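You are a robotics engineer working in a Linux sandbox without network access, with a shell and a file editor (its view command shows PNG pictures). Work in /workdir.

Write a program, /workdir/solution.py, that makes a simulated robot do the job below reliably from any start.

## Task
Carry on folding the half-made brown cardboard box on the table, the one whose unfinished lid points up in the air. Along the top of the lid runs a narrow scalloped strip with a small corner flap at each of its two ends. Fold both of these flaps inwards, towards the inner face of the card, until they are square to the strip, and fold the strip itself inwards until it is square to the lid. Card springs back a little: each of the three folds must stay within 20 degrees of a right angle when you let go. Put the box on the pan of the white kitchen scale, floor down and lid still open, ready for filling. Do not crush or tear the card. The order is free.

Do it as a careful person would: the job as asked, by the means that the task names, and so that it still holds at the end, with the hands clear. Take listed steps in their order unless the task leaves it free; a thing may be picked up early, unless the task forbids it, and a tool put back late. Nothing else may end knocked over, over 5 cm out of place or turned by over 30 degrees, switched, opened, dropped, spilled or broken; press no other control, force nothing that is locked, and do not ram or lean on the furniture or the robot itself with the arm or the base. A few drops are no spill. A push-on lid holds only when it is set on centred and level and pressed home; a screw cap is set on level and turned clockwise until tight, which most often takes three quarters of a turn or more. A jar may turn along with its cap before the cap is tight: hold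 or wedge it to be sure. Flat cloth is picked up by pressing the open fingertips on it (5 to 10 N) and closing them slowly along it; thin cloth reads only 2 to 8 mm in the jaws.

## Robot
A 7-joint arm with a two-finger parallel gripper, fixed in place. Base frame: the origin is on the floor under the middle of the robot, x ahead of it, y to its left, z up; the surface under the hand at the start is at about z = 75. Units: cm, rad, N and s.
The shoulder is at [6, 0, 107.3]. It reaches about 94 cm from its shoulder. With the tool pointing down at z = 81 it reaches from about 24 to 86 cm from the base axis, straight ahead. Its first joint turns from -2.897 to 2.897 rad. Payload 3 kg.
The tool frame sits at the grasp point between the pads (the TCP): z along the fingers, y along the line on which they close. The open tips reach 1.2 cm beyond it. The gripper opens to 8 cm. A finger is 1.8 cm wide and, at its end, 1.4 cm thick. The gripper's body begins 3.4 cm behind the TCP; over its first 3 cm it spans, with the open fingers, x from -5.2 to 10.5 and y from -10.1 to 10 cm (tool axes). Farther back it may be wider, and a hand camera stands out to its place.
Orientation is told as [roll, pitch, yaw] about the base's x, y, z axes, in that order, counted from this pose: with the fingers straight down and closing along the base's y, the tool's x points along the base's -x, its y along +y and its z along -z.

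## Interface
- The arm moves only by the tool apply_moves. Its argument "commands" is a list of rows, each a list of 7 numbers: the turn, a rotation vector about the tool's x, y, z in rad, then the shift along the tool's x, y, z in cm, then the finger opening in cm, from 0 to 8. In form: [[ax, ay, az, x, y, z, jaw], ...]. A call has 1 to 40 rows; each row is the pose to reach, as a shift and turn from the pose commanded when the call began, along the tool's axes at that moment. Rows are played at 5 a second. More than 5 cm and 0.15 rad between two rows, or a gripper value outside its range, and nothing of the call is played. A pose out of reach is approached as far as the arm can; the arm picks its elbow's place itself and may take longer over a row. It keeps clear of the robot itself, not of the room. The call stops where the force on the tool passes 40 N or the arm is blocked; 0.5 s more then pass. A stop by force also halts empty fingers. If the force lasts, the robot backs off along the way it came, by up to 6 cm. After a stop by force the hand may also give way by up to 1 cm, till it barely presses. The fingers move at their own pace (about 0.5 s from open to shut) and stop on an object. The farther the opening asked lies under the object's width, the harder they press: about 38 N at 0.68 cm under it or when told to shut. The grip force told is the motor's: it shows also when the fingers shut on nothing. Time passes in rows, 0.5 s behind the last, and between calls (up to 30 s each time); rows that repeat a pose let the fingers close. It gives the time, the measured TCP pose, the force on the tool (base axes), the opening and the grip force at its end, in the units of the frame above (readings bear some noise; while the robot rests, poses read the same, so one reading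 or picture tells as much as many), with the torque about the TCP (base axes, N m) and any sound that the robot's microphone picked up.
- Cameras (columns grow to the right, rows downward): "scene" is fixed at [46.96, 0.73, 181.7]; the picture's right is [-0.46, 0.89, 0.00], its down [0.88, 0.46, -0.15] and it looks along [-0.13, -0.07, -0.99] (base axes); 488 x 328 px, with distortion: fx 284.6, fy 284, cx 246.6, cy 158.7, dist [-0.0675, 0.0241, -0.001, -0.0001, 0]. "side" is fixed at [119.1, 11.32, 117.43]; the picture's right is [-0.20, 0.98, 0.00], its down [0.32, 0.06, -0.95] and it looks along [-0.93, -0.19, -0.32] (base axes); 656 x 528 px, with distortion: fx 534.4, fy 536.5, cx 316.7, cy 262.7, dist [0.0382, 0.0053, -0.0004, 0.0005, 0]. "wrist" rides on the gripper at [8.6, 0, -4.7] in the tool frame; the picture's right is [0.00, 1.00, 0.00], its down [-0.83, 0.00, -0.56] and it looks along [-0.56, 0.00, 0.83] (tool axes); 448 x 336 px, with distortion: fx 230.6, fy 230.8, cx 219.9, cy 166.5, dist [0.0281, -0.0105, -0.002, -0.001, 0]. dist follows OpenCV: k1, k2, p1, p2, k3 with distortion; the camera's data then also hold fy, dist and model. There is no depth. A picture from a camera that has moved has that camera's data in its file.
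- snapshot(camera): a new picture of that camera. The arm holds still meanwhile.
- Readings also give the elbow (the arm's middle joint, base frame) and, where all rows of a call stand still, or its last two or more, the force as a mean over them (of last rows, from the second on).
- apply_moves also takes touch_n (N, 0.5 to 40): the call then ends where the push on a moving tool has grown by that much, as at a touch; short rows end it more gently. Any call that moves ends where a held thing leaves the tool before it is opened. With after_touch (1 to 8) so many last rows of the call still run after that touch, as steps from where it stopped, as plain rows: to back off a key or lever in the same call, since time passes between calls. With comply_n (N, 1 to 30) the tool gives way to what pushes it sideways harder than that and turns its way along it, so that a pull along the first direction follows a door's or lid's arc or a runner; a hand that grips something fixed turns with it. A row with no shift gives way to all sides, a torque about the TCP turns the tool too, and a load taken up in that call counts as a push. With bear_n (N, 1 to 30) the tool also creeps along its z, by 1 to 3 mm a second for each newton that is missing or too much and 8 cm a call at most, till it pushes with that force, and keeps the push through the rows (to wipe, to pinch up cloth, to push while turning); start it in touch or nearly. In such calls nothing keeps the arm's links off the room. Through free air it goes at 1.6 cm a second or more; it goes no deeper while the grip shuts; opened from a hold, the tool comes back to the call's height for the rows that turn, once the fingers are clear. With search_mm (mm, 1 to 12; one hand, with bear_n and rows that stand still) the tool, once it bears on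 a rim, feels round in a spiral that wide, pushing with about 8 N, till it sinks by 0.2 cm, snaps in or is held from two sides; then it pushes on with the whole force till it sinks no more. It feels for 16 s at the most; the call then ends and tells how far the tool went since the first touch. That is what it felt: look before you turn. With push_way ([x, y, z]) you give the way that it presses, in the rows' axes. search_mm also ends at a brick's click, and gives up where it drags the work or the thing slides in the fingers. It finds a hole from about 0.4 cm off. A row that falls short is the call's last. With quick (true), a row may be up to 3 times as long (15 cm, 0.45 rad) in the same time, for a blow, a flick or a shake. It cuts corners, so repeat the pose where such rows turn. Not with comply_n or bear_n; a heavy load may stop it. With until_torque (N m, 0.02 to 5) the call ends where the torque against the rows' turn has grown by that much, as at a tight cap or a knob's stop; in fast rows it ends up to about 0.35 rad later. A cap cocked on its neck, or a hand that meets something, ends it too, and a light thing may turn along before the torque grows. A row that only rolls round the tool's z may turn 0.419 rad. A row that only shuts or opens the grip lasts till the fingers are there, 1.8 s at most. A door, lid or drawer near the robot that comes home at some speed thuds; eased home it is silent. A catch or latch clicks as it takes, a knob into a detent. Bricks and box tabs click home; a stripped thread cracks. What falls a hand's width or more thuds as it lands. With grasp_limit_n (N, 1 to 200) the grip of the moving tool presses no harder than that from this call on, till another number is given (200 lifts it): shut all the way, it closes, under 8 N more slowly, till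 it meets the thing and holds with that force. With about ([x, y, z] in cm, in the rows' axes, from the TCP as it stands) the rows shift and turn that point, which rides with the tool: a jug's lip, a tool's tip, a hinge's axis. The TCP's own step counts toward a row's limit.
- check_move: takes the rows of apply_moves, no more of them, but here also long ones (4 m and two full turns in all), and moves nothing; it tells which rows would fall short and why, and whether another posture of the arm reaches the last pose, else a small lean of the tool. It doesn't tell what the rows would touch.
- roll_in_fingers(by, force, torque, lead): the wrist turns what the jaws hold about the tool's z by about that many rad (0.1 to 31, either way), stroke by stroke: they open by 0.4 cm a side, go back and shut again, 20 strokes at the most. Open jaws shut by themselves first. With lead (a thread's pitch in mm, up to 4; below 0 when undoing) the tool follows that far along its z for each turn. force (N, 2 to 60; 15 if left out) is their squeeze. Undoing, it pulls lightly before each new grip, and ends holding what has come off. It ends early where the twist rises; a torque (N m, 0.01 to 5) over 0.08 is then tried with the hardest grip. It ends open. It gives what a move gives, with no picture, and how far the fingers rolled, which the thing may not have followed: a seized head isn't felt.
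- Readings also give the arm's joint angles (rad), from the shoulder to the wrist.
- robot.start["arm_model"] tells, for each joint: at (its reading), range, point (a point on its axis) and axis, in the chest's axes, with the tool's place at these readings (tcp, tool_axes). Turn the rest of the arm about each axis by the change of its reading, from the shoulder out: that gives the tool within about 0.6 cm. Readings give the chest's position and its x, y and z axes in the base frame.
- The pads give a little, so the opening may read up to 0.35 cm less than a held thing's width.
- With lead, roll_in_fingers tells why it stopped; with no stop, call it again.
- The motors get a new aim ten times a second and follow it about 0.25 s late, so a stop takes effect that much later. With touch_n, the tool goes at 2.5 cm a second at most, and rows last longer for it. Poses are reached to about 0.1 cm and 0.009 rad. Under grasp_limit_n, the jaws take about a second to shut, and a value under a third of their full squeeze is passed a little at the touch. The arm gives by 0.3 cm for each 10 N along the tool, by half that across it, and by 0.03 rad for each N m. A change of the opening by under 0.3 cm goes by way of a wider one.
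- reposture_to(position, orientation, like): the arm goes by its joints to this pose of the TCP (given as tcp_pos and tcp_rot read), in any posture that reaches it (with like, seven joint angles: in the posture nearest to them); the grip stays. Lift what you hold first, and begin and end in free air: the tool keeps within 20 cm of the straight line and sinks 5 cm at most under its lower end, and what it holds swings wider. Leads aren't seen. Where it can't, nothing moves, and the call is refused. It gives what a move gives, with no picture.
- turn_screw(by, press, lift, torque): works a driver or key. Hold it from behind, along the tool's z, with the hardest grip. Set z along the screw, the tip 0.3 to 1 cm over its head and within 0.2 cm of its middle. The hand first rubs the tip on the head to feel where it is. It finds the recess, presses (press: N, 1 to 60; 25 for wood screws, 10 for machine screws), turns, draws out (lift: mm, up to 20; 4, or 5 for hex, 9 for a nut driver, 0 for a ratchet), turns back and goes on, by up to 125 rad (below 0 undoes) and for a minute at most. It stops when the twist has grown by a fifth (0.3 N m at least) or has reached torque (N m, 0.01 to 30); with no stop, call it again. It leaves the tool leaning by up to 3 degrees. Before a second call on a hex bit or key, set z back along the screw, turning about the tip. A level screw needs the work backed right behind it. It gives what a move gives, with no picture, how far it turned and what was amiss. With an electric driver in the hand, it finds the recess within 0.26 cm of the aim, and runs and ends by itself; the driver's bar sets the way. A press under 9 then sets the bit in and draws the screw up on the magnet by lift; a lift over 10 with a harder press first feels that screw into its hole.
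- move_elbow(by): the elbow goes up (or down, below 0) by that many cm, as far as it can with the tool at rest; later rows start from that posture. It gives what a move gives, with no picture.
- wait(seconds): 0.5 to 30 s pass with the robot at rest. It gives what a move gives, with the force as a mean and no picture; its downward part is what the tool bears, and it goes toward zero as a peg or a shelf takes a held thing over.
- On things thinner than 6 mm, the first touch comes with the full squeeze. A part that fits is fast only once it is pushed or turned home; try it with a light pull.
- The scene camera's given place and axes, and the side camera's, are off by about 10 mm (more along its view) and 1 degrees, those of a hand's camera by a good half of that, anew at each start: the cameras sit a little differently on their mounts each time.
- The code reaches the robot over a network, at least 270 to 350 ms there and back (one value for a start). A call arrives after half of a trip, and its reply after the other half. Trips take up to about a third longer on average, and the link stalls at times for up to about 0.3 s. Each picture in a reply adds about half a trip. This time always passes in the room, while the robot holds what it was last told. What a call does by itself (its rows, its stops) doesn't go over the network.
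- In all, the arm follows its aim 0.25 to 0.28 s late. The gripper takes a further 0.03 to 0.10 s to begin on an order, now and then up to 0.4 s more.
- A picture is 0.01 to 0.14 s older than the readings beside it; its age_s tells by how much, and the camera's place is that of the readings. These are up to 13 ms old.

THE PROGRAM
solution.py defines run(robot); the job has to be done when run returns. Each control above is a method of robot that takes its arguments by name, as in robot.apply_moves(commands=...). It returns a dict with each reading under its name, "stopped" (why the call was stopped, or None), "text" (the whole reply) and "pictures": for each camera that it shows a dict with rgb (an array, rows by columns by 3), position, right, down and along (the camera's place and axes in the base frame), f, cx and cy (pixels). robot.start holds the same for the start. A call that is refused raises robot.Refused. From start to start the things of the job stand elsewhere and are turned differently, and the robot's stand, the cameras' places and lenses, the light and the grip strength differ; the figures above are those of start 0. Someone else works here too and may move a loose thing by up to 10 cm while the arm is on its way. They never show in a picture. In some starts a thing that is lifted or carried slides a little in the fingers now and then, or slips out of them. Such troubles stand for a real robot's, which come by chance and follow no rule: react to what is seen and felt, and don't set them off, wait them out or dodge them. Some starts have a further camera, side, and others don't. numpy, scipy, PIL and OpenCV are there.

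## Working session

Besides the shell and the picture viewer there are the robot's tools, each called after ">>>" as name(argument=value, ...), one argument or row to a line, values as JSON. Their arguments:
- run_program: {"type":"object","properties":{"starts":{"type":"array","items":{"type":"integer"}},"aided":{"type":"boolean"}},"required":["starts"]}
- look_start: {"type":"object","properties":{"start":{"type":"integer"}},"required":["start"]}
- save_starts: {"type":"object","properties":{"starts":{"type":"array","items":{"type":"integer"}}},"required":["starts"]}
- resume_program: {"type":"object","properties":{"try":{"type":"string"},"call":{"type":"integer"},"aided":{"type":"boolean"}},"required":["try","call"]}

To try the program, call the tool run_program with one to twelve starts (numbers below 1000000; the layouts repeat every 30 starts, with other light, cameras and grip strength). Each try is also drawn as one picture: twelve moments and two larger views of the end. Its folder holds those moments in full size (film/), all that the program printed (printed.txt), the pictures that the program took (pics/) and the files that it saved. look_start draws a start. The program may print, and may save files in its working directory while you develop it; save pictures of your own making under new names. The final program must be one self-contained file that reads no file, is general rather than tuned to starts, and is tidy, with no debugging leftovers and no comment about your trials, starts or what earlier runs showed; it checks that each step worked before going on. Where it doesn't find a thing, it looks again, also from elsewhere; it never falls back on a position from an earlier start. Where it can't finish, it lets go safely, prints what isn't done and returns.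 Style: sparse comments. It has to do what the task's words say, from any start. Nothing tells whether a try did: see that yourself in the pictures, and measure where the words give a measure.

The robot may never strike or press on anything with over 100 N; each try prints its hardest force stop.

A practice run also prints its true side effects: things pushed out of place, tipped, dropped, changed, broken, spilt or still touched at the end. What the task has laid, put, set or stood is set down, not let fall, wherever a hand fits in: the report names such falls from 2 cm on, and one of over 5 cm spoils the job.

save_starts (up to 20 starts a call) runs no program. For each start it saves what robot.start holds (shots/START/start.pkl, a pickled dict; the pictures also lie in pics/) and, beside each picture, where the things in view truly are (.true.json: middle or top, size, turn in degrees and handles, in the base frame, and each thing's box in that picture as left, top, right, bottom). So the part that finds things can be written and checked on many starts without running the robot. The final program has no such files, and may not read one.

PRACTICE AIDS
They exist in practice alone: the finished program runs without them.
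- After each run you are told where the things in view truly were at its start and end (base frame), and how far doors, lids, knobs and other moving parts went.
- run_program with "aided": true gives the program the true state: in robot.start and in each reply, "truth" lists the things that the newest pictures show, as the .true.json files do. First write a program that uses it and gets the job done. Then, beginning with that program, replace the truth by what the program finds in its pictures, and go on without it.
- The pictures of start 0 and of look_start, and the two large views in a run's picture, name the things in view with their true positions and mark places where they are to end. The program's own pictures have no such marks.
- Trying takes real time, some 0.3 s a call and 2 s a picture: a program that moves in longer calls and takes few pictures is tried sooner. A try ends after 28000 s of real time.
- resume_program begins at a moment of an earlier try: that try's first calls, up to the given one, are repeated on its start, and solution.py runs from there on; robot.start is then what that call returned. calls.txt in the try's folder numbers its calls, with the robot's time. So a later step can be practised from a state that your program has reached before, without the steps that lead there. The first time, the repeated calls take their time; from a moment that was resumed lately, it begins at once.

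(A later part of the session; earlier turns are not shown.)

```bash
cd /workdir/dev && ls && wc -l [1-5][0-9]_*.py && cat 10_base.py 20_arm.py
```

```text
10_base.py
20_arm.py
25_view.py
30_box.py
35_fit.py
40_scale.py
45_plan.py
50_job.py
collect.py
dbg.py
exp.py
exp2.py
exp3.py
h1.py
ld.py
mk.sh
mkexp.py
mock.py
old
t1.py
t10.py
t11.py
t12.py
t13.py
t14.py
t15.py
t16.py
t17.py
t18.py
t19.py
t2.py
t20.py
t21.py
t3.py
t4.py
t5.py
t6.py
t7.py
t8.py
t9.py
   47 10_base.py
  155 20_arm.py
   50 25_view.py
  130 30_box.py
  221 35_fit.py
   74 40_scale.py
  128 45_plan.py
  305 50_job.py
 1110 total
"""Fold the corner flaps and the top strip of the box's lid, then set the box on the kitchen scale.

Units are cm and rad. The box frame has its origin in the middle of the floor, x towards the
front wall and z up; the lid rises from the back wall.
"""
import cv2
import numpy as np
from scipy import ndimage
from scipy.spatial.transform import Rotation

TABLE = 75.0
UP = np.array([0.0, 0.0, 1.0])
deg = np.radians


class Setback(Exception):
    """A step went wrong; the hand is to get clear and the scene is to be looked at anew."""


class OutOfReach(Exception):
    """The arm can't do the step where the box now stands."""


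def turn(vector):
    return Rotation.from_rotvec(np.asarray(vector, float)).as_matrix()


def rotvec(matrix):
    return Rotation.from_matrix(matrix).as_rotvec()


def unit(v):
    return np.asarray(v, float) / np.linalg.norm(v)


def wrap(angle):
    return (angle + np.pi) % (2 * np.pi) - np.pi


def level(angle):
    return np.array([np.cos(angle), np.sin(angle), 0.0])


def bearing(v):
    return np.arctan2(v[1], v[0])


# ---------------------------------------------------------------- the arm

TOOL_DOWN = np.diag([-1.0, 1.0, -1.0])
SHOULDER = np.array([6.0, 0.0, 107.3])
HEADING_MID, HEADING_SPAN = 0.785, 2.862
FULL_STRETCH = 71.5
CLEAR = TABLE + 32.0


def tool_axes(z, y):
    z = unit(z)
    y = unit(y - (y @ z) * z)
    return np.column_stack([np.cross(y, z), y, z])


def to_polar(pose):
    """Radius, bearing, height, heading within the last joint's range, and tilt."""
    p, R = pose
    axis = np.cross(-UP, R[:, 2])
    tilt = axis * np.arccos(np.clip(-R[2, 2], -1, 1)) / max(np.linalg.norm(axis), 1e-9)
    way = p - SHOULDER
    yaw = bearing((turn(-tilt) @ R @ TOOL_DOWN)[:, 0])
    heading = wrap(yaw - bearing(way) - HEADING_MID) + HEADING_MID
    return np.array([np.hypot(way[0], way[1]), bearing(way), p[2], heading, tilt[0], tilt[1]])


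def from_polar(v):
    p = SHOULDER * [1, 1, 0] + v[0] * level(v[1]) + v[2] * UP
    return p, turn([v[4], v[5], 0]) @ turn((v[1] + v[3]) * UP) @ TOOL_DOWN


def wrist_room(poses):
    """How far the last joint stays from its stops along a path; below 0 if it can't follow."""
    headings = np.unwrap([to_polar(pose)[3] for pose in poses])
    return HEADING_SPAN - np.abs(headings - HEADING_MID).max()


def stretch(pose):
    """Distance from the shoulder to the arm's wrist."""
    p, R = pose
    way = p - 20.7 * R[:, 2] - SHOULDER
    along = way @ R[:, 2]
    return np.hypot(along, np.linalg.norm(way - along * R[:, 2]) - 8.8)


def within_reach(pose):
    polar = to_polar(pose)
    polar[0] = max(polar[0], 26.0)
    while stretch(from_polar(polar)) > FULL_STRETCH - 1.5:
        polar[0] -= 0.5
    return from_polar(polar)


def feasible(path, spare=0.0):
    return wrist_room(path) > 0.15 and max(map(stretch, path)) < FULL_STRETCH + 1 - spare


def shifted(pose, by):
    return pose[0] + by, pose[1]


class Arm:
    def __init__(self, robot):
        self.robot = robot
        self.read(robot.start)
        self.jaw = float(np.clip(round(self.width), 0, 8))

    def read(self, reply):
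        self.pose = (np.array(reply["tcp_pos"], float),
                     Rotation.from_euler("xyz", reply["tcp_rot"]).as_matrix() @ TOOL_DOWN)
        self.width = reply["grip_width"]

    def call(self, control, **arguments):
        try:
            reply = control(**arguments)
        except self.robot.Refused as refusal:
            raise Setback(f"a call was refused ({refusal})")
        self.read(reply)
        if reply["stopped"] and not ("touch_n" in arguments and "force" in reply["stopped"]):
            raise Setback(f"a move was stopped ({reply['stopped']})")
        return reply

    def row(self, pose):
        p, R = self.pose
        return [*map(float, rotvec(R.T @ pose[1])), *map(float, R.T @ (pose[0] - p)), self.jaw]

    def follow(self, poses, step=4.0, swing=0.13, touch=None):
        """Move through the poses. Returns True if the move ended at a touch."""
        todo, (p, R) = [], self.pose
        for q, Q in poses:
            w = rotvec(R.T @ Q)
            n = max(1, int(np.ceil(max(np.linalg.norm(q - p) / step, np.linalg.norm(w) / swing))))
            todo += [(p + (q - p) * i / n, R @ turn(w * i / n)) for i in range(1, n + 1)]
            p, R = q, Q
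        while todo:
            rows = []
            while todo and len(rows) < 40 and (not rows or np.linalg.norm(rows[-1][:3]) < 2.8):
                last = todo.pop(0)
                rows.append(self.row(last))
            if self.call(self.robot.apply_moves, commands=rows, **({"touch_n": touch} if touch else {}))["stopped"]:
                return True
            if np.linalg.norm(self.pose[0] - last[0]) > 1.0 or np.linalg.norm(self.row(last)[:3]) > 0.08:
                raise Setback("a move fell short")
        return False

    def grip(self, opening):
        self.jaw = float(opening)
        for _ in range(3):
            self.call(self.robot.apply_moves, commands=[[0, 0, 0, 0, 0, 0, self.jaw]])
            if abs(self.width - opening) < 0.3:
                return
        raise Setback(f"the fingers stopped at {self.width} cm")

    def swing(self, pose):
        """Go by the joints, into the plain posture with the elbow on top."""
        radius, way, _, heading = to_polar(pose)[:4]
        angles = Rotation.from_matrix(pose[1] @ TOOL_DOWN).as_euler("xyz")
        like = np.array([way, (radius - 48) / 35, 0, 2.0, 0, 1.2, -heading])
        self.call(self.robot.reposture_to, position=pose[0].tolist(), orientation=angles.tolist(), like=like.tolist())

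    def travel(self, goal, jaw):
        """Go to the goal above everything on the table."""
        a, b = to_polar(self.pose), to_polar(goal)
        a[2], b[2] = max(a[2], CLEAR), max(b[2], CLEAR)
        if self.pose[0][2] < CLEAR - 0.5:
            self.follow([within_reach(from_polar(a))])
        legs = 1 + int(abs(b[1] - a[1]) / 0.8)
        for leg in range(1, legs + 1):
            self.swing(within_reach(from_polar(a + (b - a) * leg / legs)))
        if jaw != self.jaw or np.linalg.norm(goal[0] - self.pose[0]) > 0.3:
            self.jaw = float(jaw)
            self.follow([goal])

    def reaches(self, poses):
        rows, before = [self.row(pose) for pose in poses], np.zeros(3)
        for row in rows:
            # Turns of more than half a circle must not flip to the short way round.
            w = np.array(row[:3])
            before = min(w, w - 2 * np.pi * unit(w + 1e-9), key=lambda option: np.linalg.norm(option - before))
            row[:3] = map(float, before)
        try:
            return "fall short" not in self.robot.check_move(commands=rows)["text"]
        except self.robot.Refused:
            return False

    def choose(self, paths, jaw):
        """Go to the start of the first of the paths that the arm can follow, and return that path."""
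        for path in filter(feasible, paths):
            try:
                self.travel(path[0], jaw)
            except Setback:
                continue
            if self.reaches(path[1:-1:1 + len(path) // 30] + path[-1:]):
                return path
        raise OutOfReach
```

```bash
cd /workdir/dev && cat 45_plan.py 50_job.py
```

```text
# ---------------------------------------------------------------- paths of the hand

SQUARE = deg(90)
SPRING_BACK = deg(13)
LID_GIVE = deg(4)
PRESSED = deg([-8.5, 16, 91])
CARRY_HEIGHT = TABLE + 3.3
WAY_IN = [(19, 6), (3, 6), (2.7, 2.8), (0.3, 2.8), (0, 0)]


def leaning_out(place, lean):
    """The way down, leant away from the shoulder for more reach."""
    return np.sin(lean) * level(bearing(place - SHOULDER)) - np.cos(lean) * UP


def view_pose(centre, heading, out):
    """The wrist camera 40 cm above the centre and `out` cm aside; far away, the tool leans outwards."""
    way = centre - SHOULDER
    R = turn((bearing(way) + heading) * UP) @ TOOL_DOWN
    p = centre + (out - 8.6) * R[:, 0] + 35.3 * UP
    lean = turn(np.cross(level(bearing(way)), UP) * np.clip((np.hypot(*way[:2]) - 55) / 55, 0, 0.4))
    pivot = centre + 15 * UP
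    return within_reach((pivot + lean @ (p - pivot), lean @ R))


def overhang(box):
    """How far the top of the lid leans out behind the box."""
    return (panel_frames(box)["back"][0] - panel_frames(box)["strip"][0]) @ box_axes(box)[:, 0]


def righting_paths(box):
    """From behind, ease the top of the lid forward with the shut fingers till it stands over the back wall."""
    def pose(share, flip, lean, back=0.0, lift=0.0):
        origin, across, along = panel_frames(changed(box, WALL, box[WALL] + share * swing))["strip"]
        rise = max(STRIP_WIDTH * across[2] - 3.6 + 9 * lean, -1.2)
        tip = origin + rise * (across / across[2] if rise > 0 else UP) - (0.9 + back) * level(box[YAW])
        z = leaning_out(origin, lean)
        return tip - 1.2 * z + lift * UP, tool_axes(z, flip * along)

    swing = np.arcsin(np.clip((overhang(box) - 0.6) / (HEIGHT + LID_LENGTH), 0, 1))
    return [[pose(0, flip, lean, 2.5, 6), pose(0, flip, lean, 2.5), pose(0, flip, lean, 0.6)]
            + [pose(share, flip, lean) for share in np.linspace(0, 1, 20)]
            + [pose(1, flip, lean, back) for back in np.linspace(0.4, 2.4, 6)]
            for lean in (0, 0.15) for flip in (1, -1)]


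def raising_paths(box):
    """Pinch the strip of a fallen lid and draw it up round the foot of its wall.

    The light box slides on the way, so a level pull follows, till the wall is sure to stand,
    and then a short way back, which straightens the lid.
    """
    def pose(share, flip, lean):
        angles = (1 - share) * box[WALL:STRIP] + share * deg([-11, 0])
        origin, _, along = panel_frames(changed(box, [WALL, LID], angles))["strip"]
        across = np.sin(share * lean) * ahead + np.cos(share * lean) * UP
        return origin + 1.8 * across, tool_axes(-across, flip * np.cross(across, along))

    ahead, pulls = level(box[YAW]), [*np.linspace([0.6, 0], [13, 0], 20), *np.linspace([13, 0.2], [9, 0.7], 8)]
    aside = 0.5 * STRIP_WIDTH * np.sin(box[WALL:FLAP_L].sum()) * ahead
    return [[shifted(pose(0, flip, lean), aside + lift * UP) for lift in (12, 0)]
            + [pose(share, flip, lean) for share in np.linspace(0.025, 1, 40)]
            + [shifted(pose(1, flip, lean), pull * ahead + up * UP) for pull, up in pulls]
            for lean in (0.75, 0.5) for flip in (1, -1)]


def flap_paths(box, side):
    """Come down along the crease, pinch the flap, and swing it past square and back."""
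    def pose(angle, flip, slant, height, lift):
        origin, across, along = panel_frames(changed(box, FLAP[side], angle))["flap", side]
        z = np.sin(slant) * across - np.cos(slant) * along
        return origin + height * along + 2.9 * across + lift * UP, tool_axes(z, flip * np.cross(across, along))

    start = box[FLAP[side]]
    beyond = SPRING_BACK * np.sign(SQUARE - start)
    angles = [start, *np.linspace(start, SQUARE + beyond, 28), *np.linspace(SQUARE + beyond, SQUARE, 4), SQUARE, SQUARE]
    # The slight lift keeps the lid taut, so that it does not buckle.
    lifts = [0.5] * 31 + [0.4, 0.25, 0.1, 0.0]
    return [[pose(start, flip, slant, 7.5, 0), pose(start, flip, slant, 3.0, 0)]
            + [pose(angle, flip, slant, 3.0, lift) for angle, lift in zip(angles, lifts)]
            for slant in (0, 0.25, -0.25) for flip in (1, -1)]


def strip_paths(box):
    """Lay the shut fingertips on the strip's free edge and follow its arc down, as the lid bows forward.

    The last bit of the press gives the lid's crease a slight set, which balances the lid on its wall.
    """
    def pose(angles, flip, lean, lift=0.0):
        origin, across, along = panel_frames(changed(box, [WALL, LID, STRIP], angles))["strip"]
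        tip, z = origin + STRIP_WIDTH * across - 0.25 * level(box[YAW]), leaning_out(origin, lean)
        # Closing along the crease, the fingers can't catch the edge in the groove between them.
        return tip - 1.2 * z + lift * UP, tool_axes(z, flip * along)

    start, square = box[WALL:FLAP_L], [box[WALL], min(box[LID] + LID_GIVE, PRESSED[1]), PRESSED[2]]
    stages = [*np.linspace(start, square, 18), *np.linspace(square, PRESSED, 5)]
    return [[pose(start, flip, lean, 5.0), pose(start, flip, lean, 0.7)] + [pose(angles, flip, lean) for angles in stages]
            for lean in (0, 0.15) for flip in (1, -1)]


def fold_paths(box, joint):
    return strip_paths(box) if joint == STRIP else flap_paths(box, 1 if joint == FLAP_R else -1)


def wall_grip(box, flip):
    """The hand's pose on the middle of the front wall."""
    ex, _, ez = box_axes(box).T
    return box[:3] + HALF_DEPTH * ex + (HEIGHT - 1) * ez, tool_axes(-ez, flip * ex)


def way_in(box, flip):
    """Down in front of the wall, clear of the strip's overhang, and then onto the wall."""
    grip, ahead = wall_grip(box, flip), level(box[YAW])
    return [shifted(grip, up * UP + out * ahead) for up, out in WAY_IN]


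def standing(box, place, yaw):
    return changed(box, [X, Y, Z, YAW, ROLL, PITCH], [*place, yaw, 0, 0])


def carry_path(box, goal, flip):
    """The way in, the carry at a low height, and the way out."""
    swing = wrap(goal[YAW] - box[YAW])
    over = [standing(box, [*(box[:2] + t * (goal[:2] - box[:2])), CARRY_HEIGHT], box[YAW] + swing * min(1, t / 0.7))
            for t in np.linspace(0, 1, 11)]
    return way_in(box, flip) + [wall_grip(b, flip) for b in over] + way_in(goal, flip)[::-1]


# ---------------------------------------------------------------- the job

FOLDS = FLAP_R, FLAP_L, STRIP
RAISING, RIGHTING, PLACING = "raising", "righting", "placing"
TASKS = {RAISING: "raising the lid, which has fallen back", FLAP_R: "folding the right corner flap square",
         FLAP_L: "folding the left corner flap square", STRIP: "folding the strip square",
         PLACING: "putting the box on the scale's pan"}
NEAR_SPREAD = np.array([2, 2, 0.05, 0.2, 0.005, 0.005, *deg([1, 1, 1.5, 2, 2, 1, 1])])
CARD_READING = 0.03
WORKSPACE = np.array([35.0, 0.0])


class NotFound(Exception):
    pass


class Job:
    def __init__(self, robot):
        self.robot, self.arm = robot, Arm(robot)
        self.mount, self.mount_information = NO_ERROR, np.diag(MOUNT_SPREAD ** -2.0)
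        self.box = self.scale = None
        self.views = []

    # ---- looking

    def view(self, camera="wrist"):
        picture = self.robot.snapshot(camera=camera)["pictures"][camera]
        return View(picture, self.arm.width if camera == "wrist" else None)

    def overviews(self, with_start):
        """One picture of the table after another, each with its camera's mount error."""
        if with_start:
            yield View(self.robot.start["pictures"]["scene"]), NO_ERROR
        for camera in ("scene", "side"):
            if camera in self.robot.start["pictures"]:
                yield self.view(camera), NO_ERROR
        for way in (-0.8, 0.0, 0.8):
            self.arm.travel(from_polar([32.0, way, TABLE + 48, 0, 0, 0]), jaw=8)
            yield self.view("scene"), NO_ERROR
            yield self.view(), self.mount

    def look_round(self, centre, out):
        poses = [view_pose(centre, heading, out) for heading in (-1.2, 0.8, 2.8)]
        views = []
        for pose in poses[::-1] if to_polar(self.arm.pose)[3] > HEADING_MID else poses:
            self.arm.travel(pose, jaw=8)
            views.append(self.view())
        return views

    def box_guesses(self):
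        known = self.box
        if known is not None:
            yield known
        shape = half_made(0, 0, 0) if known is None else changed(known, [Z, WALL], [TABLE, deg(-11)])
        for view, mount in self.overviews(known is None):
            found = [pair for option in ([shape] if known is None else [shape, fallen(shape)])
                     for pair in rough_boxes([view], mount, option, WORKSPACE, 90, 8) if pair[1] > 0.2]
            if found:
                yield max(found, key=lambda pair: pair[1])[0]

    def survey(self):
        """Measure the box afresh, from three sides. The first time also calibrates the camera."""
        first = self.box is None
        for guess in self.box_guesses():
            for _ in range(3):
                views = self.look_round(middle(guess), 14)
                box, mount, information = fit_box(views, guess, FLAT_SPREAD if first else LOOSE_SPREAD,
                                                  self.mount, self.mount_information)
                matches = [outline_match(view, box, mount) for view in views]
                if min(matches) > 0.62 and np.linalg.norm(middle(box) - middle(guess)) < 6:
                    self.box, self.views = box, views
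                    if first:
                        self.mount = mount
                        self.mount_information = np.linalg.inv(2 * np.linalg.inv(information)[13:, 13:])
                    return
                if max(matches) < 0.45:
                    break
                guess = box
        raise NotFound("the box can't be made out")

    def confirm_box(self):
        """Make sure, from where the hand is, that the box still stands as it was measured."""
        view = self.view()
        box, mount, _ = refine([view], self.box, NEAR_SPREAD, self.mount, self.mount_information, [20, 12, 7, 4], [])
        shift = np.linalg.norm(placed(box)[:, 0] - placed(self.box)[:, 0], axis=1).max()
        if shift > 0.9 or outline_match(view, box, mount, 5) < 0.45:
            raise Setback("the box is not where it was")

    def scale_in(self, views, guess):
        """The scale as the views show it near the guess, or None."""
        masks = [scale_mask(view, self.mount, self.box) for view in views]
        for scale, agreed in find_scales(views, self.mount, self.box, guess, 14, 5)[:1]:
            if agreed > max(0.47 * scale_match(views, masks, scale, self.mount)[1], 10):
                return scale
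        return None

    def scale_guesses(self):
        if self.scale is not None:
            yield self.scale
        for view, mount in self.overviews(self.scale is None):
            for scale, agreed in find_scales([view], mount, None, WORKSPACE, 75, 10)[:1]:
                if agreed > 21:
                    yield scale

    def locate_scale(self):
        for guess in self.scale_guesses():
            scale = self.scale_in(self.look_round(pan_centre(guess), 20), guess)
            if scale is not None:
                self.scale = scale
                return
            if guess is self.scale and self.box[Z] > TABLE + 0.6 and np.linalg.norm(self.box[:2] - guess[:2]) < 10:
                return  # The box stands on it and hides it.
        raise NotFound("the scale can't be made out")

    def scale_is_under(self, box):
        """Whether the end of the scale shows beside the held box, where it should."""
        views = [self.view()]
        masks = [scale_mask(views[0], self.mount, box)]
        agreed, seen = max(scale_match(views, masks, self.scale + [x, y, 0], self.mount)
                           for x in (-0.6, 0, 0.6) for y in (-0.6, 0, 0.6))
        return seen < 5 or agreed > 0.35 * seen

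    # ---- handling

    def approach(self, poses):
        if self.arm.follow(poses, step=1.5, touch=3.0):
            raise Setback("the hand met something on its way in")

    def bear(self, poses):
        if self.arm.follow(poses, step=2, swing=0.05, touch=4.0):
            raise Setback("the box met something on its way")

    def holding(self):
        """Whether there is card between the shut fingers; it is barely thicker than the reading's noise."""
        readings = [self.arm.width]
        while len(readings) < 5 and abs(np.mean(readings) - CARD_READING) < 0.025:
            self.arm.call(self.robot.wait, seconds=0.5)
            readings.append(self.arm.width)
        return np.mean(readings) > CARD_READING

    def pinch(self):
        self.arm.grip(0)
        if not self.holding():
            raise Setback("the fingers shut on nothing")

    def let_go(self):
        arm = self.arm
        arm.grip(max(arm.jaw, 3))
        arm.follow([shifted(arm.pose, -5 * arm.pose[1][:, 2])], step=2)

    def raise_lid(self):
        arm = self.arm
        path = arm.choose(raising_paths(self.box), jaw=7)
        self.confirm_box()
        try:
            self.approach(path[1:2])
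            self.pinch()
            self.box = changed(self.box, [WALL, LID, STRIP], deg([-11, 5, 35]))
            self.box[:3] += 6 * level(self.box[YAW])
            arm.follow(path[2:])
        finally:
            self.let_go()

    def right_lid(self):
        """The back wall is not locked: leaning back, it would fall over when the box is handled."""
        arm = self.arm
        path = arm.choose(righting_paths(self.box), jaw=0)
        self.confirm_box()
        try:
            self.approach(path[1:3])
            arm.follow(path[3:])
        finally:
            arm.follow([shifted(arm.pose, 6 * UP)], step=1.5)

    def fold_flap(self, joint):
        arm = self.arm
        path = arm.choose(fold_paths(self.box, joint), jaw=5)
        self.confirm_box()
        try:
            self.approach(path[1:2])
            self.confirm_box()
            self.pinch()
            self.box = changed(self.box, joint, SQUARE)
            arm.follow(path[2:])
        finally:
            self.let_go()

    def fold_strip(self):
        arm = self.arm
        path = arm.choose(fold_paths(self.box, STRIP), jaw=0)
        self.confirm_box()
        try:
            self.box = changed(self.box, [WALL, LID, STRIP], deg([-12, 13, 84]))
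            arm.follow(path[1:], step=1.5)
        finally:
            arm.follow([shifted(arm.pose, 6 * UP)], step=1)

    def set_down(self, height):
        """Lower the held box till it stands; `height` is where its floor is expected to meet something."""
        arm = self.arm
        floor = arm.pose[0][2] - (HEIGHT - 1)
        if floor > height + 1.0:
            if arm.follow([shifted(arm.pose, (height + 1.0 - floor) * UP)], step=0.4, touch=2.5):
                return
        floor = arm.pose[0][2] - (HEIGHT - 1)
        arm.follow([shifted(arm.pose, (TABLE - 0.4 - floor) * UP)], step=0.12, touch=2.5)

    def goals(self):
        """Ways for the box to stand square on the scale. Those that leave its open folds in reach come first."""
        goals = [standing(self.box, pan_centre(self.scale), self.scale[2] + k * SQUARE) for k in (0, 2, 1, 3)]
        goals[:2] = sorted(goals[:2], key=lambda goal: abs(wrap(goal[YAW] - self.box[YAW])))
        return sorted(goals, key=lambda goal: sum(not any(feasible(path, 1.5) for path in fold_paths(goal, joint))
                                                  for joint in self.open_folds()))

    def place(self):
        arm, box = self.arm, self.box
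        self.locate_scale()
        plans = [(carry_path(box, goal, flip), goal) for goal in self.goals() for flip in (1, -1)]
        path = arm.choose([path for path, _ in plans], jaw=8)
        goal = next(goal for other, goal in plans if other is path)
        entry, carry = path[:len(WAY_IN)], path[len(WAY_IN):-len(WAY_IN)]
        facing = np.sign(entry[-1][1][:, 1] @ level(box[YAW]))
        self.confirm_box()
        height = box[Z]
        try:
            self.approach(entry[1:2])
            self.confirm_box()
            self.approach(entry[2:])
            self.pinch()
            arm.follow(carry[:1], step=0.5)
            self.bear(carry[1:])
            if not self.scale_is_under(changed(goal, Z, CARRY_HEIGHT)):
                self.bear(carry[::-1])
                raise Setback("the scale is not where it was")
            height = PAN
        finally:
            ahead = level(bearing(facing * arm.pose[1][:, 1]))
            if arm.jaw == 0:
                self.box = standing(box, [*(arm.pose[0] - HALF_DEPTH * ahead)[:2], height], bearing(ahead))
                try:
                    if self.holding():
                        self.set_down(height)
                finally:
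                    arm.grip(8)
            out = (arm.pose[0] - self.box[:3]) @ ahead - HALF_DEPTH
            arm.follow([shifted(arm.pose, up * UP + (far - out) * ahead) for up, far in WAY_IN[::-1] if far > out - 0.5],
                       step=2)

    # ---- the order of work

    def on_pan(self):
        box = self.box
        if self.scale is None or abs(box[Z] - PAN) > 0.7 or np.hypot(box[ROLL], box[PITCH]) > deg(4):
            return False
        scale = self.scale_in(self.views, self.scale)
        self.scale = self.scale if scale is None else scale
        return np.linalg.norm(box[:2] - self.scale[:2]) < 2.0

    def open_folds(self):
        """Flaps are best put right before the strip comes down."""
        strip_down = self.box[STRIP] > deg(60)
        limits = {joint: deg(16 if strip_down else 9) for joint in FOLDS} | {STRIP: deg(14)}
        return [joint for joint in FOLDS if abs(self.box[joint] - SQUARE) > limits[joint]]

    def open_steps(self):
        if self.box[WALL] < deg(-45):
            return [RAISING]
        steps = self.open_folds() + [PLACING] * (not self.on_pan())
        return [RIGHTING] * int(overhang(self.box) > (2.0 if steps == [PLACING] else 2.9)) + steps

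    def work(self):
        """Look, do the next open step, and look again. Returns the steps that are not done."""
        actions = {RAISING: self.raise_lid, RIGHTING: self.right_lid, FLAP_R: lambda: self.fold_flap(FLAP_R),
                   FLAP_L: lambda: self.fold_flap(FLAP_L), STRIP: self.fold_strip, PLACING: self.place}
        tries, too_far = dict.fromkeys(actions, 0), set()
        steps = list(actions)
        for _ in range(24):
            try:
                self.survey()
                steps = self.open_steps()
                step = next((step for step in steps if tries[step] < 5 and step not in too_far), None)
                if step is None:
                    break
                tries[step] += 1
                actions[step]()
                if step == PLACING:
                    too_far.clear()
            except OutOfReach:
                too_far |= {step, STRIP} if step in FOLDS else {step}
            except Setback as setback:
                print(f"Looking again, as {setback}.")
            except NotFound as trouble:
                print(f"Stopping, as {trouble}.")
                break
        return [step for step in steps if step != RIGHTING]


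def run(robot):
    steps = Job(robot).work()
    for step in steps:
        print(f"Not done: {TASKS[step]}.")
    if not steps:
        print("Done: the three folds are square and the box stands on the scale.")
```

```bash
cd /workdir/dev && cat 25_view.py 30_box.py 35_fit.py 40_scale.py
```

```text
# ---------------------------------------------------------------- pictures

class View:
    """A picture with its camera. A mount error is a shift and a turn in the camera's own axes."""

    def __init__(self, picture, jaw=None):
        self.origin = np.array(picture["position"], float)
        self.axes = np.column_stack([picture["right"], picture["down"], picture["along"]])
        self.focal = np.array([picture["f"], picture.get("fy", picture["f"])])
        self.centre = np.array([picture["cx"], picture["cy"]])
        self.dist = picture.get("dist", np.zeros(5))
        self.rgb = np.asarray(picture["rgb"], np.float32)
        self.free = np.ones(self.rgb.shape[:2], np.float32)
        if jaw is not None:
            rows, columns = np.indices(self.free.shape)
            x, y = (columns - self.centre[0]) / self.focal[0], (rows - self.centre[1]) / self.focal[1]
            self.free[(y > 0.24) & (np.abs(x) > 0.05 * jaw - 0.08)] = 0
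        self.free[:2] = self.free[-2:] = self.free[:, :2] = self.free[:, -2:] = 0

        # Redness tells card from table and scale in light and shade alike.
        soft = cv2.GaussianBlur(self.rgb, (0, 0), 0.8) + 6
        self.red, yellow = np.log(soft[..., 0] / soft[..., 1]), np.log(soft[..., 1] / soft[..., 2])
        self.light = cv2.GaussianBlur(self.rgb.mean(2), (0, 0), 0.5)
        self.glare = np.clip((soft[..., 0] - 250) / 8, 0, 1)
        plain = (self.red > -0.05) & (self.red < 0.24) & (self.light > 40) & (self.glare == 0)
        self.table_red = np.percentile(self.red[plain], 65) if plain.sum() > 500 else 0.12
        self.card = (np.clip((self.red - self.table_red - 0.05) / 0.08, 0, 1)
                     * np.clip((0.35 - self.red + yellow) / 0.15, 0, 1)).astype(np.float32)
        self.features = np.dstack([self.light / 60, np.minimum(self.red, 0.55) / 0.15]).astype(np.float32)
        self.tones = np.dstack([self.red / 0.08, np.log(soft.mean(2)) / 0.35]).astype(np.float32)

    def eye(self, mount):
        return self.origin + self.axes @ mount[:3]

    def project(self, points, mount):
        q = (points - self.eye(mount)) @ (self.axes @ turn(mount[3:]))
        depth = np.maximum(q[..., 2], 0.5)
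        x, y = np.clip(q[..., 0] / depth, -1.6, 1.6), np.clip(q[..., 1] / depth, -1.6, 1.6)
        k1, k2, p1, p2, k3 = self.dist
        r2 = x * x + y * y
        gain = 1 + r2 * (k1 + r2 * (k2 + r2 * k3))
        return self.centre + self.focal * np.stack([x * gain + 2 * p1 * x * y + p2 * (r2 + 2 * x * x),
                                                    y * gain + 2 * p2 * x * y + p1 * (r2 + 2 * y * y)], -1)


def sample(image, pixels):
    """Interpolated values at an array of pixels with two leading axes; 0 outside the picture."""
    return cv2.remap(image, pixels.astype(np.float32), None, cv2.INTER_LINEAR)


# ---------------------------------------------------------------- the box

X, Y, Z, YAW, ROLL, PITCH, WALL, LID, STRIP, FLAP_L, FLAP_R, SKIRT_L, SKIRT_R = range(13)
FLAP = {-1: FLAP_L, 1: FLAP_R}
SKIRT = {-1: SKIRT_L, 1: SKIRT_R}
HALF_DEPTH, HALF_WIDTH, HEIGHT = 6.0, 8.0, 7.0
BACK_HALF, LID_HALF, STRIP_HALF = 7.85, 8.35, 8.2
LID_LENGTH, STRIP_WIDTH = 12.3, 4.2


def half_made(x, y, yaw):
    return np.array([x, y, TABLE, yaw, 0, 0, *deg([-10.5, 0, 30, 10, 10, 0, 0])])


def box_axes(box):
    return turn([box[ROLL], box[PITCH], 0]) @ turn(box[YAW] * UP)


def panel_frames(box):
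    """For each panel an origin on its crease, the way across the crease and the way along it."""
    ex, ey, ez = box_axes(box).T
    frames = {"floor": (box[:3], ex, ey),
              "front": (box[:3] + HALF_DEPTH * ex, ez, ey)}
    origin, lean = box[:3] - HALF_DEPTH * ex, 0.0
    for name, joint, length in (("back", WALL, HEIGHT), ("lid", LID, LID_LENGTH), ("strip", STRIP, 0)):
        lean += box[joint]
        across = np.sin(lean) * ex + np.cos(lean) * ez
        frames[name] = origin, across, ey
        origin = origin + length * across
    for side in (-1, 1):
        frames["side", side] = box[:3] + side * HALF_WIDTH * ey, ez, ex
        for name, parent, half, angle in (("tab", "back", BACK_HALF, deg(93)),
                                          ("skirt", "lid", LID_HALF, box[SKIRT[side]]),
                                          ("flap", "strip", STRIP_HALF, box[FLAP[side]])):
            origin, along, _ = frames[parent]
            across = np.cos(angle) * side * ey + np.sin(angle) * np.cross(ey, along)
            frames[name, side] = origin + side * half * ey, across, along
    return frames


def changed(box, joint, angle):
    box = box.copy()
    box[joint] = angle
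    return box


def fallen(box):
    """The box with its back wall and lid lying flat behind it."""
    return changed(box, [WALL, LID], [deg(-88) - (box[Z] - TABLE) / (HEIGHT + LID_LENGTH), 0])


def middle(box):
    return np.array([*(box[:2] + panel_frames(box)["strip"][0][:2]) / 2, box[Z]])


def scallops(start, end, count):
    return [(4.0 + 0.45 * (1 - (2 * (t % 1) - 1) ** 2), start + (end - start) * t / count)
            for t in np.linspace(0, count, 6 * count + 1)]


def oblong(start, end, half):
    return [(start, -half), (end, -half), (end, half), (start, half)]


class Panel:
    """A flat piece of card with points along its outline; `plain` sides are no visible edges."""

    def __init__(self, name, outline, spacing, plain=(), weight=1.0):
        self.name, self.outline, self.weight = name, np.array(outline, float), weight
        points, ways = [], []
        for i, (a, b) in enumerate(zip(self.outline, np.roll(self.outline, -1, 0))):
            n = max(1, round(np.linalg.norm(b - a) / spacing))
            if i not in [k % len(outline) for k in plain]:
                points += [a + (b - a) * (k + 0.5) / n for k in range(n)]
                ways += [unit(b - a)] * n
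        self.points, self.ways = np.reshape(points, (-1, 2)), np.reshape(ways, (-1, 2))
        self.raster = np.zeros((300, 300), np.uint8)
        cv2.fillPoly(self.raster, [np.int32(np.round(self.outline * 10 + 150))], 1)


FLAP_OUTLINE = [(0, 0.1), (3.9, 0.15), (4.3, 0.7), (4.48, 1.6), (4.35, 2.6), (3.95, 3.5), (3.0, 4.05),
                (1.5, 4.25), (0, 4.0)]
PANELS = [Panel("floor", oblong(-HALF_DEPTH, HALF_DEPTH, HALF_WIDTH), 0.8, weight=0.6),
          Panel("front", oblong(0, HEIGHT, HALF_WIDTH), 0.7, plain=[3]),
          Panel("back", oblong(0, HEIGHT, BACK_HALF), 0.7, plain=[1, 3], weight=0.6),
          Panel("lid", oblong(0, LID_LENGTH, LID_HALF), 0.6, plain=[0, 2, 3]),
          Panel("strip", [(0, -STRIP_HALF), *scallops(-STRIP_HALF, STRIP_HALF, 5), (0, STRIP_HALF)], 0.5, plain=[-1])]
for _side in (-1, 1):
    PANELS += [Panel(("side", _side), oblong(0, HEIGHT, HALF_DEPTH), 0.7, plain=[2, 3]),
               Panel(("tab", _side), [(0, 0.2), (5.6, 0.2), (5.6, 3.8), (4.3, 3.8), (4.3, 6.9), (0, 6.9)], 0.7,
                     plain=[0, 1, 2, 3, 5], weight=0.5),
               Panel(("skirt", _side), [(0, 0.1), *scallops(0.15, 12.15, 4), (0, 12.2)], 0.5, plain=[-1]),
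               Panel(("flap", _side), FLAP_OUTLINE, 0.4, plain=[-1])]
OWNER = np.concatenate([[i] * len(panel.points) for i, panel in enumerate(PANELS)]).astype(int)
EDGE_POINTS = np.vstack([panel.points for panel in PANELS])
EDGE_WAYS = np.vstack([panel.ways for panel in PANELS])
EDGE_WEIGHT = np.array([panel.weight for panel in PANELS])[OWNER]


def placed(box):
    """Origin and the two axes of every panel, as one array."""
    frames = panel_frames(box)
    return np.array([frames[panel.name] for panel in PANELS])


def edge_points(frames, local=EDGE_POINTS):
    return frames[OWNER, 0] + np.einsum("ni,nij->nj", local, frames[OWNER, 1:])


def hidden(points, frames, eye):
    """Which points lie behind card as seen from the eye."""
    rays, behind = points - eye, np.zeros(len(points), bool)
    for panel, (origin, u, v) in zip(PANELS, frames):
        normal = np.cross(u, v)
        slope = rays @ normal
        t = ((origin - eye) @ normal) / np.where(np.abs(slope) < 1e-9, 1e-9, slope)
        cell = np.clip((eye - origin + t[:, None] * rays) @ np.array([u, v]).T * 10 + 150.5, 0, 299).astype(int)
        behind |= (t > 0) & (t < 0.985) & (panel.raster[cell[:, 1], cell[:, 0]] > 0)
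    return behind


def silhouette(view, frames, mount):
    mask = np.zeros(view.rgb.shape[:2], np.uint8)
    corners = [frame[0] + panel.outline @ frame[1:] for panel, frame in zip(PANELS, frames)]
    pixels = np.int32(view.project(np.vstack(corners), mount) * 16)
    for polygon in np.split(pixels, np.cumsum([len(c) for c in corners])[:-1]):
        cv2.fillPoly(mask, [polygon], 1, shift=4)
    return mask


# ---------------------------------------------------------------- finding the box

MOUNT_SPREAD = np.array([0.5, 0.5, 0.5, 0.009, 0.009, 0.009])
NO_ERROR = np.zeros(6)
FLAT_SPREAD = np.array([5, 5, 0.02, 0.5, 0.002, 0.002, *deg([6, 6, 6, 4, 4, 2, 2])])
LOOSE_SPREAD = np.array([5, 5, 1.0, 0.5, 0.1, 0.1, *FLAT_SPREAD[WALL:]])
USUAL_LEANS = deg([(-4, 3), (-11, 3), (-19, 3), (-27, 3), (-6, 14), (-13, 14), (-21, 17)])
AT_REST = [ROLL, PITCH, SKIRT_L, SKIRT_R]
TOP = np.array([panel.name == "strip" or panel.name[0] == "flap" for panel in PANELS])[OWNER]


def inner_points(box):
    """Points spread over the walls and the lid."""
    points = []
    for panel, frame in zip(PANELS, placed(box)):
        if panel.name in ("front", "back", "lid", "strip") or panel.name[0] in ("side", "skirt"):
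            low, high = panel.outline.min(0) + 0.8, panel.outline.max(0) - 0.8
            axes = [np.linspace(a, b, max(2, round((b - a) / 2.5) + 1)) for a, b in zip(low, high)]
            points.append(frame[0] + np.stack(np.meshgrid(*axes), -1).reshape(-1, 2) @ frame[1:])
    return np.vstack(points)


def overlap(views, box, mount):
    """Agreement of the box's silhouettes with the card in the pictures; 1 is all card."""
    frames, gain = placed(box), 0.0
    for view in views:
        inside = silhouette(view, frames, mount) > 0
        weight = 23.0 * (view.focal[0] / np.linalg.norm(frames[2, 0] + 8 * UP - view.origin)) ** 2 * 12
        gain += ((2 * view.card[inside] - 1 + view.glare[inside]).clip(max=1) @ view.free[inside]) / weight
    return gain / len(views)


def climb(score, start, steps, rounds=3):
    """Pattern search along the given steps, halving them each round."""
    best, top = start, score(start)
    for scale in 0.5 ** np.arange(rounds):
        for _ in range(8):
            before = top
            for step in steps:
                for trial in (best + scale * step, best - scale * step):
                    value = score(trial)
                    if value > top:
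                        best, top = trial, value
                        break
            if top == before:
                break
    return best, top


def peaks(scores, width, count):
    """The highest local peaks of scores over yaw, row and column."""
    tops = ndimage.maximum_filter(scores, (7, width, width), mode=("wrap", "nearest", "nearest"))
    found = np.argwhere((scores == tops) & (scores > 0))
    return found[np.argsort(-scores[tuple(found.T)])[:count]]


def rough_boxes(views, mount, shape, centre, radius, count):
    """Places, best first, where a box with the folds of `shape` fills the card seen in the views."""
    shape = np.array([0, 0, shape[Z], 0, 0, 0, *shape[WALL:]])
    points, cell = inner_points(shape), 1.25
    margin = 1 + int(np.linalg.norm(points[:, :2], axis=1).max() / cell)
    reach = int(radius / cell) + margin
    ticks = cell * np.arange(-reach, reach + 1)
    ground = np.stack([*np.meshgrid(centre[0] + ticks, centre[1] + ticks), np.zeros((len(ticks),) * 2)], -1)
    storey = np.round(points[:, 2] / cell).astype(int)
    volume = {}
    for k in set(storey):
        pixels = [view.project(ground + k * cell * UP, mount) for view in views]
        volume[k] = sum(sample((view.card - 0.35) * view.free, p) for view, p in zip(views, pixels))
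    size = len(ticks) - 2 * margin
    yaws = deg(np.arange(0, 360, 10))
    scores = np.zeros((len(yaws), size, size), np.float32)
    for layer, yaw in zip(scores, yaws):
        cells = np.round(points @ turn(yaw * UP).T / cell).astype(int) + margin
        for (i, j, _), k in zip(cells, storey):
            layer += volume[k][j:j + size, i:i + size]
    places = ground[margin:-margin, margin:-margin]
    distance = np.hypot(places[..., 0], places[..., 1])
    scores[:, (distance < 22) | (distance > 95)] = -np.inf
    steps = np.eye(13)[[X, Y, YAW]] * [[1.0], [1.0], [0.1]]
    found = [climb(lambda b: overlap(views, b, mount), np.array([*places[j, i, :2], shape[Z], yaws[k], *shape[ROLL:]]),
                   steps, 2) for k, j, i in peaks(scores, 5, count)]
    return sorted(found, key=lambda pair: -pair[1])


class Edges:
    """The box's visible edge points in one view, each with the nearest good edge in the picture."""

    def __init__(self, view, box, mount, reach, wanted=None):
        frames = placed(box)
        points = edge_points(frames)
        pixels = view.project(points, mount)
        tangent = view.project(edge_points(frames, EDGE_POINTS + 0.1 * EDGE_WAYS), mount) - pixels
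        tangent /= np.linalg.norm(tangent, axis=1, keepdims=True) + 1e-9
        normal = tangent[:, ::-1] * [1, -1]
        mask = silhouette(view, frames, mount).astype(np.float32)
        ahead, behind = sample(mask, np.stack([pixels + 2.2 * normal, pixels - 2.2 * normal])) > 0.5
        normal[ahead & ~behind] *= -1
        keep = (ahead | behind) & (sample(view.free, pixels[None])[0] > 0.99)
        keep &= ~hidden(points, frames, view.eye(mount)) & (True if wanted is None else wanted)
        self.view, self.index, self.reach = view, np.flatnonzero(keep), reach
        self.normal, self.outer = normal[keep], (ahead != behind)[keep]
        self.weight = EDGE_WEIGHT[keep] * np.where(self.outer, 1.0, 0.4)
        self.target, self.strength = pixels[keep], np.zeros(keep.sum())
        if not keep.any():
            return

        offsets = np.arange(-reach - 4, reach + 5.0)
        line = pixels[keep, None] + offsets[:, None] * self.normal[:, None]
        profile = sum(sample(view.features, line + k * tangent[keep, None]) for k in (-1, 0, 1)) / 3
        slope = np.linalg.norm(profile[:, 4:-2] - profile[:, 2:-4], axis=2)
        left, middle, right = slope[:, :-2], slope[:, 1:-1], slope[:, 2:]
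        red = profile[:, 1:, 1] + profile[:, :-1, 1]
        drop = (red[:, 1:-6] - red[:, 6:-1]) / 2
        inside = sample(view.card, line)[:, 2:-6]
        gate = np.where(self.outer[:, None], np.clip(np.abs(drop) / 0.6, 0, 1) * (0.2 + 0.8 * inside), 1)
        good = gate * middle / (middle + 0.4) * (middle >= left) * (middle >= right)
        good *= sample(view.free, line)[:, 4:-4]
        where = offsets[4:-4] + 0.5 * (left - right) / np.minimum(left - 2 * middle + right, -1e-6)
        near = good * np.exp(-0.5 * (offsets[4:-4] / (0.6 * reach)) ** 2)
        pick = np.arange(len(line)), near.argmax(1)
        self.strength = good[pick]
        self.offset = np.where(self.strength > 0, where[pick], 0)
        self.target = pixels[keep] + self.offset[:, None] * self.normal

    def residuals(self, points, mount):
        return np.sum((self.view.project(points[self.index], mount) - self.target) * self.normal, 1)

    def support(self):
        """From 0 to 1 for each point: how well an edge in the picture bears it out."""
        if not len(self.index):
            return self.strength
        return np.clip(self.strength / 0.5, 0, 1) * np.exp(-2 * (self.offset / self.reach) ** 2)


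def refine(views, box, spread, mount, mount_information, reaches, at_rest=AT_REST):
    """Fit the box and the camera's mount to the edges. Returns both, and their information matrix."""
    state = np.concatenate([box, mount])
    mean = changed(state, at_rest, 0)
    prior = np.zeros((19, 19))
    prior[:13, :13], prior[13:, 13:] = np.diag(spread ** -2.0), mount_information
    for reach in reaches:
        edges = [Edges(view, state[:13], state[13:], reach) for view in views]
        weight = np.concatenate([e.weight * e.strength for e in edges]) * 0.25

        def residuals(s):
            points = edge_points(placed(s[:13]))
            return np.concatenate([e.residuals(points, s[13:]) for e in edges])

        r = residuals(state)
        jacobian = np.column_stack([(residuals(state + d) - r) / 1e-4 for d in 1e-4 * np.eye(19)])
        step = np.zeros(19)
        for _ in range(5):
            w = weight / (1 + ((r + jacobian @ step) / max(0.7, 0.25 * reach)) ** 2)
            information = prior + jacobian.T @ (w[:, None] * jacobian)
            step = np.linalg.solve(information, prior @ (mean - state) - jacobian.T @ (w * r))
        state = state + step
    return state[:13], state[13:], information


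def outline_match(view, box, mount, reach=3):
    """Share of the box's silhouette that the picture bears out."""
    edges = Edges(view, box, mount, reach)
    return edges.support()[edges.outer].sum() / max(edges.outer.sum(), 25)


def evidence(views, box, mount, wanted=None):
    edges = [Edges(view, box, mount, 3, wanted) for view in views]
    return sum(e.weight @ (e.support() - 0.3) for e in edges) / len(views) + 250 * overlap(views, box, mount)


def leaned(box, wall, lid):
    """The box with its back wall and lid at these angles, moved so that the strip stays in place."""
    trial = changed(box, [ROLL, PITCH, WALL, LID, STRIP], [0, 0, wall, lid, box[WALL:FLAP_L].sum() - wall - lid])
    trial[:2] += (panel_frames(box)["strip"][0] - panel_frames(trial)["strip"][0])[:2]
    return trial


def merit(views, box, mount, expected, wanted=None):
    """Where the pictures hardly decide, a fold keeps the angle that it is expected to have."""
    surprise = np.minimum(np.abs(box - expected)[STRIP:SKIRT_L] / deg(10), 1).sum()
    return evidence(views, box, mount, wanted) - 7 * surprise


def scan_folds(views, box, mount, expected):
    """Try the back wall at other angles, and each of the three folds over its whole range."""
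    def best(trials, wanted=None):
        return max([box] + trials, key=lambda trial: merit(views, trial, mount, expected, wanted))

    box = best([leaned(box, box[WALL] + change, lid) for change in deg(np.arange(-36, 19, 3))
                for lid in (max(expected[LID], deg(10)), deg(2))])
    box = best([changed(box, [STRIP, FLAP_L, FLAP_R], [angle, *flaps]) for angle in deg(np.arange(0, 100, 6))
                for flaps in (expected[FLAP_L:SKIRT_L], deg([10, 10]), deg([90, 90]))], TOP)
    for joint, limit in ((FLAP_L, 130), (FLAP_R, 130), (STRIP, 100)):
        angles = [expected[joint], *deg(np.arange(-10, limit, 7))]
        box = best([changed(box, joint, angle) for angle in angles], TOP)
    return box


def fit_box(views, guess, spread, mount, mount_information):
    """The best fit of the box near the guess, whatever its folds and however it is turned."""
    def starts():
        yield [guess] + [changed(guess, [WALL, LID], lean) for lean in USUAL_LEANS]
        yield [box for shape in (changed(guess, [WALL, LID], deg([-11, 8])), fallen(guess))
               for box, _ in rough_boxes(views, mount, shape, guess, 20, 3)]

    stiff = changed(spread, [STRIP, FLAP_L, FLAP_R], deg(0.5))
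    fits = []
    for boxes in starts():
        coarse = [refine(views, box, stiff, mount, mount_information, [14, 10, 7, 5]) for box in boxes]
        for box, error, _ in sorted(coarse, key=lambda fit: -evidence(views, *fit[:2]))[:2]:
            for _ in range(3):
                before, box = box, scan_folds(views, box, error, guess)
                settled = np.abs(box - before)[WALL:].max() < deg(8)
                box, error, information = refine(views, box, spread, error, mount_information, [5, 3, 3, 3])
                if settled:
                    break
            fits.append((box, error, information))
            if min(outline_match(view, box, error) for view in views) > 0.75:
                return fits[-1]
    return max(fits, key=lambda fit: merit(views, *fit[:2], guess))


# ---------------------------------------------------------------- finding the scale

# A scale is [x, y, yaw]: the middle of its pan and the way from there to its display.
PAN = TABLE + 1.8
REDNESS, BRIGHTNESS = range(2)


def scale_probes():
    """Pairs of points on and beside the scale; the second shows more of the tone than the first."""
    probes = []
    for x in np.linspace(-7.0, 10.6, 12):
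        probes += [((x, 7.8 * s), (x, 9.2 * s), REDNESS, 1.0) for s in (-1, 1)]
    for y in np.linspace(-6.3, 6.3, 9):
        probes += [((12.1, y), (13.5, y), REDNESS, 1.0), ((-8.4, y), (-9.8, y), REDNESS, 1.0)]
    for y in (-2.3, -0.8, 0.8, 2.3):
        probes += [((10.0, y), (8.3, y), REDNESS, 1.0), ((10.6, y), (12.1, y), REDNESS, 1.0)]
    probes += [((10.3, 2.4 * s), (10.3, 3.7 * s), REDNESS, 1.0) for s in (-1, 1)]
    for way in ((1, 0), (0, 1), (-1, 0), (0, -1)):
        probes.append(((10.4, 5.5) + 0.45 * np.array(way), (10.4, 5.5) + 1.7 * np.array(way), BRIGHTNESS, 2.0))
    first, second, tone, weight = zip(*probes)
    return np.pad(np.array([first, second]), ((0, 0), (0, 0), (0, 1))), np.array(tone), np.array(weight)


PROBES, PROBE_TONE, PROBE_WEIGHT = scale_probes()


def pan_centre(scale):
    return np.array([scale[0], scale[1], PAN])


def scale_mask(view, mount, box):
    """The pixels that can show the scale or the table round it."""
    usable = view.free * (view.light > 25) * (np.abs(view.red - view.table_red) < 0.3)
    if box is not None:
        usable *= 1 - cv2.dilate(silhouette(view, placed(box), mount), np.ones((5, 5), np.uint8))
    return usable.astype(np.float32)


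def scale_match(views, masks, scale, mount):
    """The weight of the probes that bear the scale out, and of all those in sight, per view."""
    points = pan_centre(scale) + PROBES @ turn(scale[2] * UP).T
    agreed = seen = 0.0
    for view, mask in zip(views, masks):
        pixels = view.project(points, mount)
        first, second = sample(view.tones, pixels)[:, np.arange(len(PROBE_TONE)), PROBE_TONE]
        weight = PROBE_WEIGHT * sample(mask, pixels).min(0)
        agreed, seen = agreed + weight @ np.tanh(second - first), seen + weight.sum()
    return agreed / len(views), seen / len(views)


def find_scales(views, mount, box, centre, radius, count):
    """Places for the scale, best first, each with the weight of the probes that bear it out."""
    masks = [scale_mask(view, mount, box) for view in views]
    cell, margin = 0.4, 42
    size = 2 * int(radius / cell / 2) + 1
    ticks = cell * (np.arange(2 * (size + margin) - 1) - size - margin + 1)
    ground = np.stack([*np.meshgrid(centre[0] + ticks, centre[1] + ticks), np.full((len(ticks),) * 2, PAN)], -1)
    yaws = deg(np.arange(0, 360, 6))
    scores = np.zeros((len(yaws), size, size), np.float32)
    for view, mask in zip(views, masks):
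        pixels = view.project(ground, mount)
        tones = np.where(sample(mask, pixels) > 0.9, sample(view.tones, pixels).transpose(2, 0, 1), np.nan)
        for layer, yaw in zip(scores, yaws):
            cells = np.round(PROBES @ turn(yaw * UP).T / cell).astype(int) + margin
            for pair, tone, weight in zip(cells.transpose(1, 0, 2), PROBE_TONE, PROBE_WEIGHT):
                first, second = (tones[tone, j:j + 2 * size:2, i:i + 2 * size:2] for i, j, _ in pair)
                rise = second - first
                layer += np.where(rise == rise, weight * rise.clip(-1, 1), 0)
    found = [climb(lambda scale: scale_match(views, masks, scale, mount)[0],
                   np.array([*ground[margin + 2 * j, margin + 2 * i, :2], yaws[k]]), np.diag([0.6, 0.6, 0.04]))
             for k, j, i in peaks(scores, 7, count)]
    return sorted(found, key=lambda pair: -pair[1])
```

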